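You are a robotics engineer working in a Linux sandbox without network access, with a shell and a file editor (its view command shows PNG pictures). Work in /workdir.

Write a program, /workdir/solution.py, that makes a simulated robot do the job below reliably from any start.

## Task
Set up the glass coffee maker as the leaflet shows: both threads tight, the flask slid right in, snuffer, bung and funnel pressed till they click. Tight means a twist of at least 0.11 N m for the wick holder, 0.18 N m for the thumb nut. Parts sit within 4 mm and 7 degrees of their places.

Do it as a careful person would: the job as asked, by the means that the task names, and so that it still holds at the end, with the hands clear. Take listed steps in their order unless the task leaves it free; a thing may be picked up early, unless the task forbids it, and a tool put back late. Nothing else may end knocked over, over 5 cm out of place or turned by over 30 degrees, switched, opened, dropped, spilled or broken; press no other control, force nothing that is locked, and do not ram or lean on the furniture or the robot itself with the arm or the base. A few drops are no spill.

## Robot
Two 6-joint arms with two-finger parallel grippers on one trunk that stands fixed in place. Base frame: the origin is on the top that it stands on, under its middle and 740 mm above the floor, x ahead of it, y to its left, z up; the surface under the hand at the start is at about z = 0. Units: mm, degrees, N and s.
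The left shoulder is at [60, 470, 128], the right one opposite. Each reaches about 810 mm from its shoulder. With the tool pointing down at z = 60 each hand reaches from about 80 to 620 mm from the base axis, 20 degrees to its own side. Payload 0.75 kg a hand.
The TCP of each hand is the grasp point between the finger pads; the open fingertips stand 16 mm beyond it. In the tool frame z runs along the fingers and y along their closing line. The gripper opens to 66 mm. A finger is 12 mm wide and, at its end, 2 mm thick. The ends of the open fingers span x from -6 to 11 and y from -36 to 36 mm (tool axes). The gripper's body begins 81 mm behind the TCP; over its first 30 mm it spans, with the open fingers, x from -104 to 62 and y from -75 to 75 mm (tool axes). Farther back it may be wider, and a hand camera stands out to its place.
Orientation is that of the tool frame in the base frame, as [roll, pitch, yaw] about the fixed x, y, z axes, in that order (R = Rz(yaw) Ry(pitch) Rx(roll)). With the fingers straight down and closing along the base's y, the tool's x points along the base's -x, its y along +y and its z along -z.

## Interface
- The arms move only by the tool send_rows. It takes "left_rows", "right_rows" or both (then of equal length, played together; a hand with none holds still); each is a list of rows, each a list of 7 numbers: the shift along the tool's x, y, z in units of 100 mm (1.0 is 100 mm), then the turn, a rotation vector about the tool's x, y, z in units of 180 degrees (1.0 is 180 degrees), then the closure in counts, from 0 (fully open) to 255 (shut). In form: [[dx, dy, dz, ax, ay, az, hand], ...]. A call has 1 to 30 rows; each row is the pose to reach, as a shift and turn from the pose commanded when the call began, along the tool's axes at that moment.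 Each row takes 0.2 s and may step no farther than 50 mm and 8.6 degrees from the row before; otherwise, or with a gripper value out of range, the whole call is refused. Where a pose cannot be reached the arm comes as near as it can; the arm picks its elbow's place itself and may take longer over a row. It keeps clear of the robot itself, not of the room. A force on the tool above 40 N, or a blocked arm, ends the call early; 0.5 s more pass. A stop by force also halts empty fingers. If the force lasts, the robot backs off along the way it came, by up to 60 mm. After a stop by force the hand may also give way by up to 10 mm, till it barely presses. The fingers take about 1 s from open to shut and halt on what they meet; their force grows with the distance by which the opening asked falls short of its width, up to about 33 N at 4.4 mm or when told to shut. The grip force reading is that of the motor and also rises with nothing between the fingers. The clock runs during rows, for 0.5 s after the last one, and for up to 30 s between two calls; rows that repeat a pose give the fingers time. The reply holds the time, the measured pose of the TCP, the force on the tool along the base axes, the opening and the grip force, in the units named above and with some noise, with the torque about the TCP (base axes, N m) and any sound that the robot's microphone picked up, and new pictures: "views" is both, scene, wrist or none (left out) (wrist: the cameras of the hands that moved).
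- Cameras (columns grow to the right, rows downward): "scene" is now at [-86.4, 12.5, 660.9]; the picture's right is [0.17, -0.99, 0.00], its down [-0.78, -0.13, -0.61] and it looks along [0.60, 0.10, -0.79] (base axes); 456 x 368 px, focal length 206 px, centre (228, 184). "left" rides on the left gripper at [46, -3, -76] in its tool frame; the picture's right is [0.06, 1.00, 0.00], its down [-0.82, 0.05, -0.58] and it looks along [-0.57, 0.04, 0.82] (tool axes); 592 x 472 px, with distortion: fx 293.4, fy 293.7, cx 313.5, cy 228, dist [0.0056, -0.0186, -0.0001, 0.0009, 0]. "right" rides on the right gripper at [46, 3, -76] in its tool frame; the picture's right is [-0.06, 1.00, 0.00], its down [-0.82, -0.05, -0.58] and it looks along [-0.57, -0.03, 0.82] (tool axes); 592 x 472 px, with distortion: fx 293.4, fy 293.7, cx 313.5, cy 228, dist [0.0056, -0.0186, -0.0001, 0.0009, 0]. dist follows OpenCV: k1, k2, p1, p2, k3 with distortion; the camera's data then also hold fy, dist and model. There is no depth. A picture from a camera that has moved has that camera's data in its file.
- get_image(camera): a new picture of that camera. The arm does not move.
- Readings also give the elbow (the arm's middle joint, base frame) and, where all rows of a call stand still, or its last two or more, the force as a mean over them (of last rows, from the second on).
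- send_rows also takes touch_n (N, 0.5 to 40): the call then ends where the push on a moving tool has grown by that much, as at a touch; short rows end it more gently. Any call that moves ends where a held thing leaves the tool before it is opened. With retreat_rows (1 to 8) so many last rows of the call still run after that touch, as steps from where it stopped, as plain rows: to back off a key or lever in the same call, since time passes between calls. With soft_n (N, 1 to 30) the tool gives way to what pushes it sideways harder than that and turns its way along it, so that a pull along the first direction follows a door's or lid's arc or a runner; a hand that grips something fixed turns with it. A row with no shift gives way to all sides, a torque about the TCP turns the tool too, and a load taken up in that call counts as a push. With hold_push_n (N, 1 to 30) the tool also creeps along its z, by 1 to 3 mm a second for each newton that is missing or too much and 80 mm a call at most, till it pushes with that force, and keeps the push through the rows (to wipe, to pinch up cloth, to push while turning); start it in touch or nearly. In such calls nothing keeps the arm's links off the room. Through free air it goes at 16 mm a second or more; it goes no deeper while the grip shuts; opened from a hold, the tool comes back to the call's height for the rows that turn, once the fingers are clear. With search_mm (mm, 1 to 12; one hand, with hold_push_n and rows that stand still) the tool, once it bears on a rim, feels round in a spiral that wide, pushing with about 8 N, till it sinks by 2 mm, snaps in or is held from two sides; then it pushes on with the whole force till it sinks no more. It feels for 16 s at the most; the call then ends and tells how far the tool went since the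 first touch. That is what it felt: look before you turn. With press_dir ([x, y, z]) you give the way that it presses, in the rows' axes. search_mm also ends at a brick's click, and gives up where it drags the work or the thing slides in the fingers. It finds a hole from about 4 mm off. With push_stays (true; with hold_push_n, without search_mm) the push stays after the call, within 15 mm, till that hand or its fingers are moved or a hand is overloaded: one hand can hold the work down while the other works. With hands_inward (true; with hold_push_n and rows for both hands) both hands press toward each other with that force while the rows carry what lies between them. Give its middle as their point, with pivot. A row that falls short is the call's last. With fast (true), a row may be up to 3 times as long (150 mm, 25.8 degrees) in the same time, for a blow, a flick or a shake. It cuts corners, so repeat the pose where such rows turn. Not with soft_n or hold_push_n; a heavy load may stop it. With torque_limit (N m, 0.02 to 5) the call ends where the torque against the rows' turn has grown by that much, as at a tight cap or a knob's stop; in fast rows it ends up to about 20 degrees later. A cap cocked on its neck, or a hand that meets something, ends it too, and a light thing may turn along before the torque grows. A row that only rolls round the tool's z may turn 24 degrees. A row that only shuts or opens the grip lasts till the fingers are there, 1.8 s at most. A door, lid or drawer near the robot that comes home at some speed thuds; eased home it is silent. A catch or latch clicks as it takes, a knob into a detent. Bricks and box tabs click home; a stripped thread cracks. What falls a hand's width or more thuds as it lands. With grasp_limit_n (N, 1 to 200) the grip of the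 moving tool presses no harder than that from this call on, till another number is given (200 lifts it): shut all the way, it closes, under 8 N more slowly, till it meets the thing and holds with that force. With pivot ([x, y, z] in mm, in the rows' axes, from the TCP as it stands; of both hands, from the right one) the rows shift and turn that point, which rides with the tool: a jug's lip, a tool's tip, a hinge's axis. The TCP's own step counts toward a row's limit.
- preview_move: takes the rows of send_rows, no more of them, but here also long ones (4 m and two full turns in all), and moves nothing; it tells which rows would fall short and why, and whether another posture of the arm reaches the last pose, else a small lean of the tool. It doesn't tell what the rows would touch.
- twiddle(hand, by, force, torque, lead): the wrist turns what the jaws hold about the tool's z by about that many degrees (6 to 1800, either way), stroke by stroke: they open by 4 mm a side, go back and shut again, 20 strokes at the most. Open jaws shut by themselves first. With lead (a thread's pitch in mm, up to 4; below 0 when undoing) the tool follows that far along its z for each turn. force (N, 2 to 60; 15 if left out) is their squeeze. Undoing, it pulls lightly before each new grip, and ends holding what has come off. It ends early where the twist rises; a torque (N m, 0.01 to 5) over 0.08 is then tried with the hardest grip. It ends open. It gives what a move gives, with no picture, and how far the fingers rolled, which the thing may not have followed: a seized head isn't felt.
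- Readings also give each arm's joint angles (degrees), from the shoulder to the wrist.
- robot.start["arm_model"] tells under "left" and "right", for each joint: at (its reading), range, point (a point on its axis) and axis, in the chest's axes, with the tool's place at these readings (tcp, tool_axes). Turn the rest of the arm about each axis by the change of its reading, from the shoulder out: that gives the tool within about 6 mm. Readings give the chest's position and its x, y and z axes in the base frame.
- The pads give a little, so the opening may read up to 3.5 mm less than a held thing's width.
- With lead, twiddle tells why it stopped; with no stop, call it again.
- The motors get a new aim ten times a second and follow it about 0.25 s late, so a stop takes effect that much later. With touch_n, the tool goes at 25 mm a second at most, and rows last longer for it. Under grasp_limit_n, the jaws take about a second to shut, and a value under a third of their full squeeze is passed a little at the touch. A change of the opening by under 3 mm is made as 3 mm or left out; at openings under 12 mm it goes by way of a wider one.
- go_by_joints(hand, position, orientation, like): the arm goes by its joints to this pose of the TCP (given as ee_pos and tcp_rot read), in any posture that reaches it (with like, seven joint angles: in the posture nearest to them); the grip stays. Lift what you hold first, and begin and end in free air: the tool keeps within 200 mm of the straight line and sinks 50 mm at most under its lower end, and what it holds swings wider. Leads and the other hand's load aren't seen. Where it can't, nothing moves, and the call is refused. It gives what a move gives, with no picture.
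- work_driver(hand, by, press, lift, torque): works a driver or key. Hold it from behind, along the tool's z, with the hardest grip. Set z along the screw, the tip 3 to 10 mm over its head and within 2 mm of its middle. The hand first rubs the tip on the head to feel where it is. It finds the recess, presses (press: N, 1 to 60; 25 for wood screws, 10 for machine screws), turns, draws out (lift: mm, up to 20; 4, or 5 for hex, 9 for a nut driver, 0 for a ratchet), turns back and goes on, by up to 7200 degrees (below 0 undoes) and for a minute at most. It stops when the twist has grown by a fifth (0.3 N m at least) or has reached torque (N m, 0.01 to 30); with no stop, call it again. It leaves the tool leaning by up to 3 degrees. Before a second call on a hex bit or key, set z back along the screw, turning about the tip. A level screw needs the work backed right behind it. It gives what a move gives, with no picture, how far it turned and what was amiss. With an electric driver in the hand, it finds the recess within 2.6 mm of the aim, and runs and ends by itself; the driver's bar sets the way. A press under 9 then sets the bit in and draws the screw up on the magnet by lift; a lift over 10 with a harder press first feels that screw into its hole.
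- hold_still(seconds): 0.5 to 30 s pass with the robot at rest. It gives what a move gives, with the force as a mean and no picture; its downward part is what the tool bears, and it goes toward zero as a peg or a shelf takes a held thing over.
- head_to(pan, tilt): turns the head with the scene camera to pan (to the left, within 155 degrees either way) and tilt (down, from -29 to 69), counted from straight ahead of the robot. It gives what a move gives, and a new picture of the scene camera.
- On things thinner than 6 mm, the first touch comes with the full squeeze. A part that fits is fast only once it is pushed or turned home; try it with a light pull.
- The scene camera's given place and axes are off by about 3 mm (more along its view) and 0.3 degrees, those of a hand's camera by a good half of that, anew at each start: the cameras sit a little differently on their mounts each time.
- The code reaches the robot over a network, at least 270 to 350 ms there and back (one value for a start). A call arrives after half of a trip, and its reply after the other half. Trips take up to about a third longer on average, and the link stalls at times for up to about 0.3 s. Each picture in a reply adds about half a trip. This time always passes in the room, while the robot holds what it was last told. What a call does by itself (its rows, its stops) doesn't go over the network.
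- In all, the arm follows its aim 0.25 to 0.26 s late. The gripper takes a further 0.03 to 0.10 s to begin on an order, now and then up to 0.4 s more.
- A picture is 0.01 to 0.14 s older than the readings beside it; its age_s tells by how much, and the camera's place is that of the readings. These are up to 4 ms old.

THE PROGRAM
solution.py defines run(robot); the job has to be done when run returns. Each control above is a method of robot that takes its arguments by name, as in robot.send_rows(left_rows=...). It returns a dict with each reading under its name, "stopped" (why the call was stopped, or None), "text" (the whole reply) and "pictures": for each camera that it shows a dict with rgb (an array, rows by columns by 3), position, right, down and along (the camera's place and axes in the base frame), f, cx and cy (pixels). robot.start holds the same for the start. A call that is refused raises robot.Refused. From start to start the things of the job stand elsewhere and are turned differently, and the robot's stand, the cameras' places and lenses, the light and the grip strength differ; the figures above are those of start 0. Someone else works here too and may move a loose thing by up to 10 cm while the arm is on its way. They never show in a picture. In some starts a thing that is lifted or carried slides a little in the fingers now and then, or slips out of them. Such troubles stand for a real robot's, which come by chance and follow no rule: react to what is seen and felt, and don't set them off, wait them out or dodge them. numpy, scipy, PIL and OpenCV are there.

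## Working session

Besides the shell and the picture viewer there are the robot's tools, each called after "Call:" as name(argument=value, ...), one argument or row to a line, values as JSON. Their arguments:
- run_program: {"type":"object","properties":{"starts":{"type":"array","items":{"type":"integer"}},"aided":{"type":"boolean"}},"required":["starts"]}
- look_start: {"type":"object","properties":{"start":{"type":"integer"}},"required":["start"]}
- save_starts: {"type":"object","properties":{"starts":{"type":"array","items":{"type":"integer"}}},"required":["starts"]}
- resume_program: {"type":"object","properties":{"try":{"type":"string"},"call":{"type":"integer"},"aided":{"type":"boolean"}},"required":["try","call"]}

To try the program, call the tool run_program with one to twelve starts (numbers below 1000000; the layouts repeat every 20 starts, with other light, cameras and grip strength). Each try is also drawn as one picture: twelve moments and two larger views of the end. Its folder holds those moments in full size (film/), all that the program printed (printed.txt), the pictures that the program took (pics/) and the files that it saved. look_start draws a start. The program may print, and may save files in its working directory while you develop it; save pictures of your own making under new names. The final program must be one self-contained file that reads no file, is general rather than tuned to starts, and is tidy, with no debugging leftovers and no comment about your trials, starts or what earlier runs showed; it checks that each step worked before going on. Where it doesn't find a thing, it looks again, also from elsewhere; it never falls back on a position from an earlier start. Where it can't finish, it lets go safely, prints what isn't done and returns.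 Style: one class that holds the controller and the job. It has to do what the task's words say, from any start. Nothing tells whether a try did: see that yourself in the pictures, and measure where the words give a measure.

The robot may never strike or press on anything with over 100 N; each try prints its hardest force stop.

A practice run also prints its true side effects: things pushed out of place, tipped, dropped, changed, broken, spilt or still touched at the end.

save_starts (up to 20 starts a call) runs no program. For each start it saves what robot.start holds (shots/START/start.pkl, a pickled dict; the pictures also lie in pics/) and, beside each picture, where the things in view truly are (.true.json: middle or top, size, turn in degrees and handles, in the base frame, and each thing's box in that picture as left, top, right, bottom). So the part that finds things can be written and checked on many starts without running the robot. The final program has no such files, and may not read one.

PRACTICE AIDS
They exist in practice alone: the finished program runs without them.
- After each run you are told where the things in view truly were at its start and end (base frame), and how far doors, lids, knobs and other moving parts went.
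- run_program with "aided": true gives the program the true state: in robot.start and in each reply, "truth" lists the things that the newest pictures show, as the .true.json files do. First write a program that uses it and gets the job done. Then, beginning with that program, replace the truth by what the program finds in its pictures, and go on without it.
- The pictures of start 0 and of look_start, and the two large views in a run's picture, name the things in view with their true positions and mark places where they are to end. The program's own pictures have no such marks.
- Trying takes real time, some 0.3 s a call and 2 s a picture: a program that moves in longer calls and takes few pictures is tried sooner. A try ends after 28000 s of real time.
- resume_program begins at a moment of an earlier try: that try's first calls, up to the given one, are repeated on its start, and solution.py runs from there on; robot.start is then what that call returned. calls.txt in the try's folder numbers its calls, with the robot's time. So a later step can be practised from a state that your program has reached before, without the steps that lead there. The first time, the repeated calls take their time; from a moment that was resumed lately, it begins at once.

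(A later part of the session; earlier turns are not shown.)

```bash
cd /workdir; ls; ls src dev; wc -l src/*.py; cat mk.sh; cat src/a_geometry.py
```

```text
dev
mk.sh
mkp.sh
old
pics
runs
shots
solution.py
src
start0
tab.py
dev:
an1.py
an2.py
an3.py
an4.py
an5.py
base0.py
bp.py
cal.pkl
cal0.py
cal1.py
col.pkl
col.py
col2.py
dev
e1.py
e10.py
e11.py
e12.py
e13.py
e14.py
e15.py
e16.py
e2.py
e3.py
e4.py
e5.py
e6.py
e7.py
e8.py
e9.py
fake.py
fo.py
fo1.py
harness.py
kin.py
kin0.py
lay.py
m1.py
mot0.py
off.py
ov.py
phys0.py
pics
plot.py
runs
sc.py
sc1.py
sc2.py
sc3.py
sc4.py
show.py
t1.py
t2.py
t3.py
t4.py
t5.py
t6.py
t7.py
t8.py
truth.py
tsurvey.py
vis0.py
zoom.py

src:
a_geometry.py
b_shapes.py
c_vision.py
e_world.py
f_motion.py
g_survey.py
  217 src/a_geometry.py
  179 src/b_shapes.py
  182 src/c_vision.py
  292 src/e_world.py
  202 src/f_motion.py
   35 src/g_survey.py
 1107 total
cat src/[a-z]_*.py ${1:+dev/harness.py dev/$1.py} > solution.py; python3 -c "import solution"
"""Set up the glass coffee maker with two arms.

Poses are 4 x 4 matrices; lengths are in mm, angles in degrees and forces in N.
"""
from functools import cache
from types import SimpleNamespace

import cv2
import numpy as np
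from scipy.spatial.distance import cdist
from scipy.spatial.transform import Rotation

X, Y, Z = range(3)
UP = np.array([0.0, 0.0, 1.0])
PROBE = 1e-3


# ------------------------------------------------------------------ poses

def shift(*offset):
    """Pure shift, given as three numbers or as an array of vectors."""
    offset = np.asarray(offset[0] if len(offset) == 1 else offset, float)
    pose = np.tile(np.eye(4), offset.shape[:-1] + (1, 1))
    pose[..., :3, 3] = offset
    return pose


def spin(axis, degrees):
    """Pure turn about X, Y or Z."""
    angle = np.radians(np.asarray(degrees, float))
    i, j = (axis + 1) % 3, (axis + 2) % 3
    pose = np.tile(np.eye(4), angle.shape + (1, 1))
    pose[..., i, i] = pose[..., j, j] = np.cos(angle)
    pose[..., j, i] = np.sin(angle)
    pose[..., i, j] = -np.sin(angle)
    return pose


def nudge(six):
    """The pose with this shift and rotation vector."""
    six = np.asarray(six, float)
    pose = shift(six[..., :3])
    pose[..., :3, :3] = Rotation.from_rotvec(np.radians(six[..., 3:])).as_matrix()
    return pose


def six_of(pose):
    """The shift and rotation vector of a pose."""
    turn = Rotation.from_matrix(pose[..., :3, :3]).as_rotvec()
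    return np.concatenate([pose[..., :3, 3], np.degrees(turn)], -1)


def scatter(doubts, frame=np.eye(4)):
    """The covariance of a pose, from standard deviations along and about the axes of a frame given in its own."""
    moves = six_of(frame @ nudge(PROBE * np.diag(doubts)) @ inv(frame)) / PROBE
    return moves.T @ moves


def facing(point, direction):
    """A frame at a point with its z axis along a direction."""
    return (shift(point) @ spin(Z, np.degrees(np.arctan2(direction[1], direction[0])))
            @ spin(Y, np.degrees(np.arctan2(norm(direction[:2]), direction[2]))))


def carry(pose, points):
    return points @ np.swapaxes(pose[..., :3, :3], -1, -2) + pose[..., None, :3, 3]


def line(start, end, mm, degrees):
    """Poses on the straight way from start to end, at most these steps apart."""
    way = six_of(inv(start) @ end)
    count = int(max(norm(way[:3]) / mm, norm(way[3:]) / degrees)) + 1
    return start @ nudge(np.arange(1, count + 1)[:, None] / count * way)


def moved(pose, point):
    return (pose @ [*point, 1])[..., :3]


def lean_of(pose):
    """How far a pose's z axis is from upright."""
    return np.degrees(np.arccos(np.clip(pose[..., 2, 2], -1, 1)))


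def heading_of(pose):
    return np.degrees(np.arctan2(pose[..., 1, 0], pose[..., 0, 0]))


def wrap(degrees):
    return (np.asarray(degrees) + 180) % 360 - 180


def norm(vectors):
    return np.linalg.norm(vectors, axis=-1)


def unit(vectors):
    return vectors / np.maximum(norm(vectors), 1e-9)[..., None]


inv = np.linalg.inv


# -------------------------------------------------------------------- arm

HANDS = ("left", "right")
OTHER = {"left": "right", "right": "left"}
UPPER_ARM = np.array([59.55, 0.0, 300.0])
FOREARM, HAND_LENGTH = 300.0, 199.8
JOINT_AXES = (Z, Y, Y, Z, Y, Z)
JOINT_OFFSETS = shift([(0, 0, 0), (0, 0, 0), UPPER_ARM, (0, 0, FOREARM), (0, 0, 0), (0, 0, 0)])
JOINT_LOW = np.array([-170.0, -60, 14, -170, 12, -170])
JOINT_HIGH = np.array([170.0, 66, 170, 170, 122, 170])
JOINT_EFFORT = np.array([1.0, 1.0, 0.8, 0.5, 0.5, 0.3])
LINK_WEIGHTS = ((1, 7.8, (42, 0, 210)), (2, 7.4, (0, 0, 165)), (5, 9.3, (-6, 0, 90)))
FRICTION = np.array([0.35, 0.55, 0.42, 0.06, 0.06, 0.2])
SAG = np.array([0.0, 0.15, 0.15, 1.3, 0.6, 0.0])
COMPLIANCE = np.degrees(1 / np.array([43.0, 265, 227, 20, 37.1, 22]))
CHART_SCALE = np.array([6.0, 1, 1, 1.2, 3, 3])
WIDEST = 66.0
PAD = shift(0, 0, 8)


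def links(shoulder, joints):
    """The frames after each joint and, last, that of the tool."""
    frames = [shift(shoulder)]
    for k, axis in enumerate(JOINT_AXES):
        frames.append(frames[-1] @ JOINT_OFFSETS[k] @ spin(axis, joints[..., k]))
    return np.stack(frames[1:] + [frames[-1] @ shift(0, 0, HAND_LENGTH)], -3)


def twists(frames):
    """Per joint, the motion (shift at the origin, turn) that one radian of it gives."""
    axes = np.stack([frames[..., k, :3, axis] for k, axis in enumerate(JOINT_AXES)], -2)
    return np.concatenate([np.cross(frames[..., :6, :3, 3], axes), axes], -1)


def joint_torques(frames, point, force):
    """The torques (N m) that a force at a point exerts on the joints."""
    wrench = np.concatenate([np.broadcast_to(force, point.shape), np.cross(point, force)], -1)
    return (twists(frames) @ wrench[..., None])[..., 0] / 1000


def own_weight(joints):
    frames = links(np.zeros(3), joints)
    return sum(joint_torques(frames, moved(frames[..., link, :, :], centre), -weight * UP)
               * (np.arange(6) <= link) for link, weight, centre in LINK_WEIGHTS)


def inverse(shoulder, pose):
    """The joints for a tool pose, elbow up and wrist bent forward."""
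    wrist = pose[..., :3, 3] - HAND_LENGTH * pose[..., :3, 2] - shoulder
    upper, crank = norm(UPPER_ARM), np.arctan2(UPPER_ARM[0], UPPER_ARM[2])
    bend = np.arccos(np.clip((norm(wrist) ** 2 - upper ** 2 - FOREARM ** 2) / (2 * upper * FOREARM), -1, 1))
    lean = (np.arctan2(norm(wrist[..., :2]), wrist[..., 2]) - crank
            - np.arctan2(FOREARM * np.sin(bend), upper + FOREARM * np.cos(bend)))
    arm = np.degrees([np.arctan2(wrist[..., 1], wrist[..., 0]), lean, bend + crank])
    rest = np.swapaxes(spin(Z, arm[0]) @ spin(Y, arm[1] + arm[2]), -1, -2) @ pose
    hand = np.degrees([np.arctan2(rest[..., 1, 2], rest[..., 0, 2]), np.arccos(np.clip(rest[..., 2, 2], -1, 1)),
                       np.arctan2(rest[..., 2, 1], -rest[..., 2, 0])])
    return np.stack([*arm, *hand], -1)


def joint_room(joints):
    return np.minimum(joints - JOINT_LOW, JOINT_HIGH - joints).min(-1)


def chart(shoulder, pose):
    """A tool pose as azimuth, radius and height round a shoulder, heading from that azimuth, bank and tilt."""
    x, y, z = pose[:3, 3] - shoulder
    azimuth, heading, bank, tilt = np.degrees([np.arctan2(y, x), np.arctan2(-pose[0, 1], pose[1, 1]),
                                               np.arcsin(pose[2, 1]), np.arctan2(-pose[2, 0], -pose[2, 2])])
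    return np.array([azimuth, np.hypot(x, y), z, wrap(heading - azimuth), bank, tilt])


def unchart(shoulder, charted):
    azimuth, radius, z, heading, bank, tilt = np.moveaxis(charted, -1, 0)
    return (shift(shoulder) @ spin(Z, azimuth) @ shift(np.stack([radius, 0 * z, z], -1))
            @ spin(Z, heading) @ spin(X, bank) @ spin(Y, 180 - tilt))


def hand_pose(point, heading, tilt):
    """The tool with its pads at a point, closing level; tilt swings the fingers from straight down toward heading."""
    return shift(point) @ spin(Z, heading) @ spin(Y, 180 - np.asarray(tilt, float)) @ inv(PAD)


def paired(balls):
    """Balls (x, y, z, radius) and their mirror images across y."""
    balls = np.array(balls, float)
    return np.vstack([balls, balls * [1, -1, 1, 1]])


def finger_balls(gap):
    return paired([(edge * x, gap / 2 + y, z, radius) for edge in (-1, 1) for x, y, z, radius in (
        (4.5, 1, 14, 2), (6, 2, 8, 2.5), (7.5, 2.5, 1, 3), (9, 4, -8, 4), (11, 5, -19, 5.5), (13, 7, -32, 7.5),
        (15, 10, -48, 11), (12, 14, -68, 16))])


def finger_slices(gap):
    """The corners of convex pieces that make up the fingers."""
    cuts = [[(edge * width, gap / 2 + y, z) for edge in (-1, 1) for y in (0, thickness)]
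            for z, width, thickness in FINGER_CUTS]
    pieces = np.array([near + far for near, far in zip(cuts, cuts[1:])])
    return np.vstack([pieces, pieces * [1, -1, 1]])


FINGER_CUTS = ((16, 6, 2), (6, 9, 4.6), (-10, 13.5, 8.7), (-28, 19, 13.3), (-42, 23, 17), (-46, 22, 42), (-72, 22, 42))
HAND_BALLS = np.vstack([
    [(48, 0, -80, 15), (28, 0, -88, 13), (0, 0, -100, 22), (-45, 0, -125, 20), (0, 0, -130, 36), (0, 0, -165, 34),
     (0, 0, -200, 38)],
    paired([(-72, 8, -120, 19), (-92, 12, -104, 20), (-102, 12, -122, 19)]),
    paired([(x, y, -96, 15) for x in (-8, 8) for y in (20, 42, 63)])])
ARM_BALLS = ([(1, (0, 0, z), 32) for z in range(60, 271, 30)] + [(1, (0, 0, 300), 42), (2, (0, 0, 0), 45)]
             + [(2, (0, 0, z), 30 if z < 150 else 36) for z in range(30, 271, 30)])
FIXED_BALLS = np.vstack([
    paired([(60, 470, 10, 112), (60, 470, 110, 85), (-50, 470, 10, 68), (-100, 470, 10, 68), (-145, 470, 10, 68)]),
    [(0, 0, 20, 54)] + [(-0.25 * z, 0, z, 19) for z in range(60, 560, 12)]])
```

```bash
cd /workdir; cat src/b_shapes.py src/c_vision.py
```

```text
# ----------------------------------------------------------------- shapes

STAND, BURNER, WICK, SNUFFER = "stand", "burner", "wick holder", "snuffer"
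BRACKET, NUT, FLASK, BUNG = "bracket", "thumb nut", "flask", "bung"
FUNNEL, ROD, LID, RACK, FULL_RACK = "funnel", "filter rod", "lid", "funnel holder", "holder with funnel and rod"
THINGS = (STAND, BURNER, WICK, SNUFFER, BRACKET, NUT, FLASK, BUNG, FUNNEL, ROD, LID, RACK)
POST = shift(-72, 0, 0)
FIELD_SCALE, FIELD_RIM = 3, 12


def solid(paint, outline, heights=None, frame=np.eye(4)):
    """A body turned from an (r, z) outline or, with heights, drawn up from an (x, y) outline."""
    outline = np.array(outline, float)
    drawn = outline.copy()
    if heights is None:
        drawn[drawn[:, 0] == 0, 0] = -FIELD_RIM
    corner = drawn.min(0) - FIELD_RIM
    size = np.ceil((drawn.max(0) + FIELD_RIM - corner) * FIELD_SCALE).astype(int)
    inside = np.zeros(size[::-1], np.uint8)
    cv2.fillPoly(inside, [np.round((drawn - corner) * FIELD_SCALE).astype(np.int32)], 1)
    field = cv2.distanceTransform(1 - inside, cv2.DIST_L2, 5) - cv2.distanceTransform(inside, cv2.DIST_L2, 5)
    return SimpleNamespace(paint=paint, outline=outline, heights=heights, frame=frame, unframe=inv(frame),
                           corner=corner, field=field.T / FIELD_SCALE)


def box(paint, xs, ys, zs):
    return solid(paint, [(xs[0], ys[0]), (xs[1], ys[0]), (xs[1], ys[1]), (xs[0], ys[1])], zs)


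def placed(solids, pose):
    return [SimpleNamespace(**{**vars(body), "frame": pose @ body.frame, "unframe": body.unframe @ inv(pose)})
            for body in solids]


def arc(x, y, radius, start, end, count):
    angles = np.radians(np.linspace(start, end, count))
    return list(zip(x + radius * np.cos(angles), y + radius * np.sin(angles)))


def mirrored(half):
    return half + [(x, -y) for x, y in half[::-1]]


def distance_to(solids, points):
    """Signed distance from points to a shape; a solid painted None is a hole in those before it."""
    distance = np.full(points.shape[:-1], np.inf)
    for body in solids:
        local = points @ body.unframe[:3, :3].T + body.unframe[:3, 3]
        flat = local[..., :2] if body.heights else np.stack([norm(local[..., :2]), local[..., 2]], -1)
        cell = (flat - body.corner) * FIELD_SCALE
        nearest = np.clip(cell, 0, np.array(body.field.shape) - 1)
        index = np.rint(nearest).astype(int)
        gap = body.field[index[..., 0], index[..., 1]] + norm(cell - nearest) / FIELD_SCALE
        if body.heights:
            beyond = np.maximum(body.heights[0] - local[..., 2], local[..., 2] - body.heights[1])
            gap = np.hypot(np.maximum(gap, 0), np.maximum(beyond, 0)) + np.minimum(np.maximum(gap, beyond), 0)
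        distance = np.minimum(distance, gap) if body.paint else np.maximum(distance, -gap)
    return distance


def rim_points(outline, step):
    """Points along a closed outline, with the outward normals."""
    sides = np.roll(outline, -1, 0) - outline
    ends = np.cumsum(norm(sides))
    along = np.arange(step / 2, ends[-1], step)
    side = np.searchsorted(ends, along)
    forward = unit(sides[side])
    return outline[side] + sides[side] + (along - ends[side])[:, None] * forward, forward[:, ::-1] * [1, -1]


@cache
def skin(name, step):
    """Evenly spread points on a thing's surface, with their normals and paints."""
    points, normals, paints = [], [], []
    for body in filter(lambda body: body.paint, SHAPES[name]):
        rim, outward = rim_points(body.outline, step)
        if body.heights:
            low, high = body.heights
            levels = np.linspace(low, high, 2 * int((high - low) / step + 1) + 1)[1::2]
            rows = [(*at, z, *out, 0) for at, out in zip(rim, outward) for z in levels]
            stride = max(1, round(step * FIELD_SCALE))
            grid = np.argwhere(body.field[::stride, ::stride] < -0.5) * stride / FIELD_SCALE + body.corner
            rows += [(*at, z, 0, 0, out) for at in grid for z, out in ((low, -1), (high, 1))]
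        else:
            rows = [(r * c, r * s, z, nr * c, nr * s, nz) for (r, z), (nr, nz) in zip(rim, outward) if r > 0.1
                    for c, s in arc(0, 0, 1, z * 40, z * 40 + 360, int(6.3 * r / step) + 3)[1:]]
        rows = np.array(rows).reshape(-1, 6)
        points.append(carry(body.frame, rows[:, :3]))
        normals.append(rows[:, 3:] @ body.frame[:3, :3].T)
        paints += [body.paint] * len(rows)
    return np.vstack(points), np.vstack(normals), np.array(paints)


def spread_out(points, count):
    """Some of the points, each as far as may be from those before it."""
    chosen = [points[norm(points).argmax()]]
    while len(chosen) < count:
        chosen.append(points[cdist(points, chosen).min(1).argmax()])
    return np.array(chosen)


def contour(solids, eye, step):
    """Points on a shape's edges and silhouettes, each with the normal of the plane through its edge and the eye."""
    points, tangents = [], []
    for body in solids:
        viewpoint = moved(body.unframe, eye)
        sides = unit(np.roll(body.outline, -1, 0) - body.outline)
        sharp = (sides * np.roll(sides, 1, 0)).sum(1) < 0.88
        rim, outward = rim_points(body.outline, step)
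        if body.heights:
            facing = ((viewpoint[:2] - body.outline) * sides[:, ::-1]) @ [1, -1] > 0
            rows = [(*at, z, -out[1], out[0], 0) for at, out in zip(rim, outward) for z in body.heights]
            rows += [(*at, z, 0, 0, 1) for at in body.outline[sharp | (facing != np.roll(facing, 1))]
                     for z in np.arange(body.heights[0] + step / 2, body.heights[1], step)]
        else:
            rows = [(r * c, r * s, z, -s, c, 0) for r, z in body.outline[sharp] if r > 1
                    for c, s in arc(0, 0, 1, 0, 360, int(6.3 * r / step) + 5)[1:]]
            bearing, distance = np.arctan2(viewpoint[1], viewpoint[0]), norm(viewpoint[:2])
            for (r, z), (nr, nz) in zip(rim, outward):
                reach = r * nr - nz * (viewpoint[2] - z)
                if r > 0.5 and abs(reach) < abs(nr) * distance:
                    rows += [(r * np.cos(angle), r * np.sin(angle), z, -nz * np.cos(angle), -nz * np.sin(angle), nr)
                             for angle in bearing + np.arccos(reach / nr / distance) * np.array([-1, 1])]
        rows = np.array(rows).reshape(-1, 6)
        points.append(carry(body.frame, rows[:, :3]))
        tangents.append(rows[:, 3:] @ body.frame[:3, :3].T)
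    points = np.vstack(points)
    return points, unit(np.cross(np.vstack(tangents), points - eye))


SHAPES = {
    STAND: [
        solid("steel", mirrored(arc(0, 0, 62, 2, 156.3, 40) + [(-88, 16.7), (-92, 11.7)]), (0, 11.7)),
        solid(None, [(0, 5), (27.8, 5), (27.8, 11.7), (0, 11.7)]),
        solid("steel", [(0, 11.7), (10.8, 11.7), (6.9, 22.9), (6.9, 174), (11.7, 174), (11.7, 176.5), (0, 176.5)],
              frame=POST),
        box("steel", (-76.6, -67.4), (-4.6, 4.6), (176.5, 193.9)),
        solid("steel", [(0, 193.9), (2.4, 193.9), (2.4, 207), (0, 207)], frame=POST)],
    BURNER: [solid("copper", [(0, 0), (26, 0), (26, 21.2), (10.9, 26), (10.9, 36), (7.85, 36), (7.85, 26), (0, 26)])],
    WICK: [
        solid("brass", [(0, 0), (15.3, 0), (15.3, 14.8), (4.6, 14.8), (4.6, 21.6), (0, 21.6)]),
        solid("white", [(0, 21.6), (3.3, 21.6), (3.3, 27), (0, 27)])],
    SNUFFER: [solid("steel", [(0, 0), (9, 0), (9, 15.3), (5, 17.4), (0, 18)])],
    NUT: [solid("brass", [(0, 0), (9.5, 0), (9.5, 11.4), (13.8, 11.4), (13.8, 21.3), (0, 23)])],
    BUNG: [solid("red", [(6.5, 0), (14.5, 0), (14.5, 14), (21, 14), (21, 24), (8.7, 24), (6.5, 22)])],
    FLASK: [
        solid("glass", [(0, 0)] + arc(0, 35.6, 40, -62, 62, 14) + [(18.8, 110.2), (0, 110.2)]),
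        solid("dark", [(18.6, 110.2), (25.9, 110.2), (25.9, 125), (18.6, 125)])],
    LID: [solid("dark", [(0, 0), (30.7, 0), (30.7, 5), (37, 5), (37, 8.8), (4.7, 12.2), (4.7, 25.5)]
                + arc(7.2, 28.5, 3, -90, 0, 5) + arc(6.2, 30, 4, 0, 90, 6) + [(0, 34)])],
    BRACKET: [
        solid("dark", mirrored([(12.4, 8.6), (9.4, 11.6), (-9.6, 11.6), (-12.6, 8.6)]), (0, 20)),
        box(None, (-4.8, 4.8), (-4.8, 4.8), (0, 20)),
        solid("dark", mirrored(arc(72.2, 0, 19.9, 175, 90, 10) + [(95.4, 19.9), (103.4, 23.9), (103.4, 28)]
                               + arc(72.2, 0, 28, 90, 161.5, 10) + [(12.4, 8.9)]), (0, 10))],
    FUNNEL: [
        solid("glass", [(4.6, 0), (6.8, 0), (6.8, 112), (14, 112), (14, 127), (19.5, 128), (24.5, 131), (28.8, 136),
                        (32.2, 143), (34.3, 150), (35, 159), (35, 217), (32.5, 217), (32.5, 159), (30, 144), (23, 133),
                        (4.6, 130)]),
        solid("white", [(34.8, 201.5), (35.1, 201.5), (35.1, 204.5), (34.8, 204.5)])],
    ROD: [solid("white", [(0, 0), (3, 0), (3, 43), (17, 43), (17, 45), (10.5, 53), (3, 53), (3, 100.6), (6.5, 102.6),
                          (6.5, 117), (0, 117)])],
    RACK: [
        box("wood", (-75, 75), (-40, 40), (0, 11.5)), box("wood", (-58, -4), (-23.5, 23), (119, 130)),
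        box("wood", (-58, -4), (-23.5, 23), (40, 50)), box("wood", (-58, -4), (23, 33.6), (11.5, 130)),
        box("wood", (30.5, 69.5), (-22, 17), (11.5, 60))],
}
IN_RACK = {FUNNEL: shift(-30, 0, 18), ROD: shift(50, 0, 16)}
ANGULAR = (STAND, BRACKET, RACK, FULL_RACK)
SHAPES[FULL_RACK] = SHAPES[RACK] + [body for name, seat in IN_RACK.items() for body in placed(SHAPES[name], seat)]
TRUNK = [solid("dark", [(0, 0), (45, 0), (45, 90), (0, 90)]),
         solid("dark", [(0, 0), (32, 0), (32, 700), (0, 700)], frame=spin(Y, -8))]
ARM_BASE = [solid("dark", [(0, 0), (128, 0), (110, 60), (108, 150), (60, 185), (0, 185)])]
SKINS = {name: skin(name, 4)[0] for name in SHAPES}
HULLS = {name: spread_out(points, 60) for name, points in SKINS.items()}
GIRTH = {name: norm(points[:, :2]).max() for name, points in SKINS.items()}
BULK = {name: norm(points).max() for name, points in SKINS.items()}


# --------------------------------------------------------------- pictures

# Colours as logarithms of green, red over green and green over blue, less those of the table's wood.
PAINTS = {
    "table": [(0, 0, 0), (-0.25, 0.02, 0.04)],
    "wood": [(-0.1, 0, -0.02), (-0.45, 0.08, 0.08)],
    "steel": [(0.15, -0.18, -0.36), (-0.25, -0.15, -0.3), (-0.55, -0.04, -0.12)],
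    "white": [(0.2, -0.18, -0.33), (-0.1, -0.12, -0.22)],
    "dark": [(-0.65, -0.16, -0.34), (-1.0, -0.12, -0.28), (-0.9, -0.02, -0.08), (-1.4, -0.08, -0.22)],
    "glass": [(-0.22, -0.1, -0.1)],
    "brass": [(-0.45, 0.05, 0.26), (-0.7, 0.1, 0.45), (-0.8, 0.18, 0.55), (-0.15, 0.0, 0.2), (0.3, -0.18, -0.2)],
    "copper": [(-0.3, 0.22, -0.02), (-0.7, 0.28, 0.08), (-1.0, 0.4, 0.28), (-1.1, 0.25, 0.05)],
    "red": [(-0.5, 0.42, -0.2), (-0.9, 0.55, -0.12), (-1.3, 0.6, -0.1)],
}
PAINT_SPREAD = np.array([0.22, 0.05, 0.1], np.float32)
TO_HUES = np.array([[0, 1, 0], [1, -1, 0], [0, 1, -1]], np.float32)
UNCOVERED = 1e4
FINGERTIP_LINES = [((-6, 33, 16), (12, 0, 0)), ((-6, 33, 16), (-7.2, 0, -25)), ((6, 35, 16), (7.2, 6.5, -25))]


def lens_pose(picture):
    pose = shift(picture["position"])
    pose[:3, :3] = Rotation.from_matrix(np.array([picture[axis] for axis in ("right", "down", "along")]).T).as_matrix()
    return pose


def view_of(camera, picture):
    """A picture with its colours and edge directions worked out."""
    sharp = cv2.GaussianBlur(picture["rgb"].astype(np.float32), (0, 0), 0.7)
    tone = np.log(sharp + 25)
    across, down = (cv2.Sobel(tone, cv2.CV_32F, *order) / 8 for order in ((1, 0), (0, 1)))
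    grain = np.dstack([(across ** 2 - down ** 2).sum(2), 2 * (across * down).sum(2)])
    grain /= (norm(grain) + 0.03 ** 2)[..., None]
    return SimpleNamespace(
        camera=camera, sharp=sharp, hues=tone @ TO_HUES.T, paints={},
        grain=cv2.GaussianBlur(grain, (0, 0), 0.8).view(np.complex64)[..., 0],
        focal=np.array([picture["f"], picture.get("fy", picture["f"])]), centre=(picture["cx"], picture["cy"]),
        bend=picture.get("dist", np.zeros(5)), cover=np.full(sharp.shape[:2], UNCOVERED, np.float32), wood=None)


def project(view, points):
    """The pixels of points that are given in the camera's frame."""
    depth = np.maximum(points[..., 2], 1)
    x, y = points[..., 0] / depth, points[..., 1] / depth
    k1, k2, p1, p2, _ = view.bend
    square = np.minimum(x * x + y * y, 2.2)
    swell = 1 + square * (k1 + square * k2) + 2 * (p1 * np.clip(y, -2, 2) + p2 * np.clip(x, -2, 2))
    return np.stack([x * swell + p2 * square, y * swell + p1 * square], -1) * view.focal + view.centre


def cells_of(view, points):
    """Row and column of each point, and whether it shows there, in front of the robot."""
    rows, columns = view.cover.shape
    pixels = np.clip(project(view, points) + 0.5, 0, [columns - 1, rows - 1]).astype(int)
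    cells = pixels[..., 1], pixels[..., 0]
    return cells, view.cover[cells] > points[..., 2]


def cover_with(view, pieces, balls, blur):
    """Note at each pixel how near the robot comes, from convex pieces and balls in the camera's frame."""
    balls = balls[balls[:, 2] > balls[:, 3] + 5]
    ring = np.array(arc(0, 0, 1, 0, 360, 13))
    toward = unit(balls[:, :3])
    right = unit(np.cross(toward, [0, 1, 0.01]))
    hoops = balls[:, None, :3] + balls[:, 3, None, None] * (ring @ np.stack([right, np.cross(toward, right)], 1))
    shapes = [(piece[:, 2].mean() - 4, piece) for piece in pieces if piece[:, 2].max() > 5]
    for depth, corners in sorted(shapes + list(zip(balls[:, 2] - balls[:, 3], hoops)), key=lambda shape: -shape[0]):
        pixels = np.clip(project(view, corners), -9000, 9000).round().astype(np.int32)
        cv2.fillConvexPoly(view.cover, cv2.convexHull(pixels), float(depth))
    view.cover[[0, -1]] = view.cover[:, [0, -1]] = -UNCOVERED
    view.cover = cv2.erode(view.cover, cv2.getStructuringElement(cv2.MORPH_ELLIPSE, (2 * blur + 1,) * 2))


def likeness(view, paint):
    """For each pixel, how sure it is that it shows this paint."""
    if paint not in view.paints:
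        scaled = (view.hues - view.wood) / PAINT_SPREAD

        def near(colours):
            return sum(np.exp(-0.5 * cv2.transform((scaled - np.float32(colour) / PAINT_SPREAD) ** 2, np.ones((1, 3))))
                       for colour in colours)
        own = near(PAINTS[paint])
        view.paints[paint] = own / (own + 0.03 + (paint not in ("table", "wood")) * 2 * near(PAINTS["table"]))
    return view.paints[paint]


def colour_match(view, spots, paints):
    """How well spots in the camera's frame show their paints; those out of sight count for nothing."""
    (rows, columns), shown = cells_of(view, spots)
    total = 0
    for paint in set(paints):
        own = paints == paint
        total = total + ((likeness(view, paint)[rows[..., own], columns[..., own]] - 0.3) * shown[..., own]).sum(-1)
    return total / max(len(paints), 1)


def evidence(view, model, poses):
    """How strongly the picture speaks for each of some poses of a model."""
    across = (poses[:, 0, :3] + 1j * poses[:, 1, :3]) @ model.normals.T
    cells, shown = cells_of(view, carry(poses, model.points))
    edges = (((view.grain[cells] * across.conj() / across).real - 0.2) * shown).sum(-1) / max(len(model.points), 8)
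    return 50 * edges + 25 * colour_match(view, carry(poses, model.spots), model.paints)


def search(view, model, prior, spread, random):
    """The pose near a prior that the picture speaks for best, by rounds of trying many and keeping the best."""
    values, vectors = np.linalg.eigh(spread)
    root = vectors * np.sqrt(np.maximum(values, 0))
    pixels = project(view, carry(prior @ nudge(np.vstack([np.zeros(6), root.T])), model.points))
    sways = np.median(norm(pixels[1:] - pixels[0]), 1)
    tried = np.zeros((1, 6))
    width = 1.3
    while width * norm(sways) > 0.9:
        count = int(np.clip(12 * (width * norm(sways)) ** 1.5, 100, 1500))
        tried = np.vstack([tried, tried[random.integers(len(tried), size=count)]
                           + random.normal(size=(count, 6)) * width])
        scores = evidence(view, model, prior @ nudge(tried @ root.T)) - 0.5 * norm(tried) ** 2
        tried = tried[np.argsort(-scores)[:count // 50 + 2]]
        width *= 0.4
    return prior @ nudge(root @ tried[0])


def find_edges(view, pixels, across, reach):
    """Along the line through each pixel, the offset of the likeliest edge and its contrast."""
    offsets = np.arange(-reach - 1, reach + 1.01, 0.5)
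    lines = pixels[:, None] + offsets[:, None] * across[:, None]
    profile = sum(cv2.remap(view.sharp, np.float32(lines + aside * across[:, None, ::-1] * [-1, 1]), None,
                            cv2.INTER_CUBIC, borderMode=cv2.BORDER_REPLICATE) for aside in (-1, 0, 1)) / 3
    slope = norm(profile[:, 2:] - profile[:, :-2])
    before, at, after = slope[:, :-2], slope[:, 1:-1], slope[:, 2:]
    contrast = at / (profile[:, 2:-2].mean(2) + 25) * (at > before) * (at >= after)
    best = np.arange(len(pixels)), (contrast / (contrast + 0.05) * np.exp(-(offsets[2:-2] / reach) ** 2)).argmax(1)
    refinement = np.clip((before - after)[best] / np.minimum((before - 2 * at + after)[best], -1e-6), -1, 1) / 4
    return offsets[2:-2][best[1]] + refinement, contrast[best]


def snap(view, model, pose, prior, spread):
    """Lay a model's edges onto the picture's; gives the pose, what the picture tells of it and how well it fits."""
    for reach in (4, 3, 2):
        points, normals = carry(pose, model.points), model.normals @ pose[:3, :3].T
        cells, shown = cells_of(view, points)
        across = unit(normals[:, :2])
        offsets, contrast = find_edges(view, project(view, points), across, reach)
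        slope = np.c_[model.normals, np.radians(np.cross(model.points, model.normals))]
        slope *= (view.focal[0] / np.maximum(points[:, 2] * norm(normals[:, :2]), 1))[:, None]
        strayed, step = six_of(inv(prior) @ pose), np.zeros(6)
        for _ in range(4):
            misses = offsets - slope @ step
            fitting = shown * contrast ** 2 / (contrast ** 2 + 0.035 ** 2) / (1 + (misses / (0.35 * reach)) ** 2)
            grasp = slope.T @ (slope * fitting[:, None])
            pull = slope.T @ (fitting * offsets)
            step = spread @ np.linalg.solve(np.eye(6) + grasp @ spread, pull + grasp @ strayed) - strayed
        pose = pose @ nudge(step)
    return SimpleNamespace(pose=pose, weight=grasp, pull=pull - grasp @ step, shown=shown.sum(),
                           fit=fitting.sum() / max(shown.sum(), 1))


def fingertip_model(eye):
    """The outline of the open fingers' ends, as seen from a point."""
    starts, ways = np.moveaxis(np.array(FINGERTIP_LINES + [np.multiply(line, [1, -1, 1]) for line in FINGERTIP_LINES]), 1, 0)
    points = (starts + np.linspace(0.1, 0.9, 16)[:, None, None] * ways).reshape(-1, 3)
    return SimpleNamespace(points=points, normals=unit(np.cross(np.tile(ways, (16, 1)), points - eye)),
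                           spots=np.zeros((0, 3)), paints=np.array([]))


def plan_points(pitch=5.0):
    """A grid on the table's plane, as wide as the arms' feet stand."""
    return np.mgrid[-550:551:pitch, -400:801:pitch, :1].transpose(1, 2, 3, 0)[:, :, 0, [1, 0, 2]]


def half_planes(corners):
    """A convex polygon as outward normals and offsets."""
    corners = cv2.convexHull(np.float32(corners))[:, 0].astype(float)
    normals = unit(np.roll(corners, -1, 0) - corners)[:, ::-1] * [1, -1]
    return normals, (normals * corners).sum(1)


def beyond(polygon, points):
    """How far points lie outside a convex polygon."""
    return (points[..., :2] @ polygon[0].T - polygon[1]).max(-1)
```

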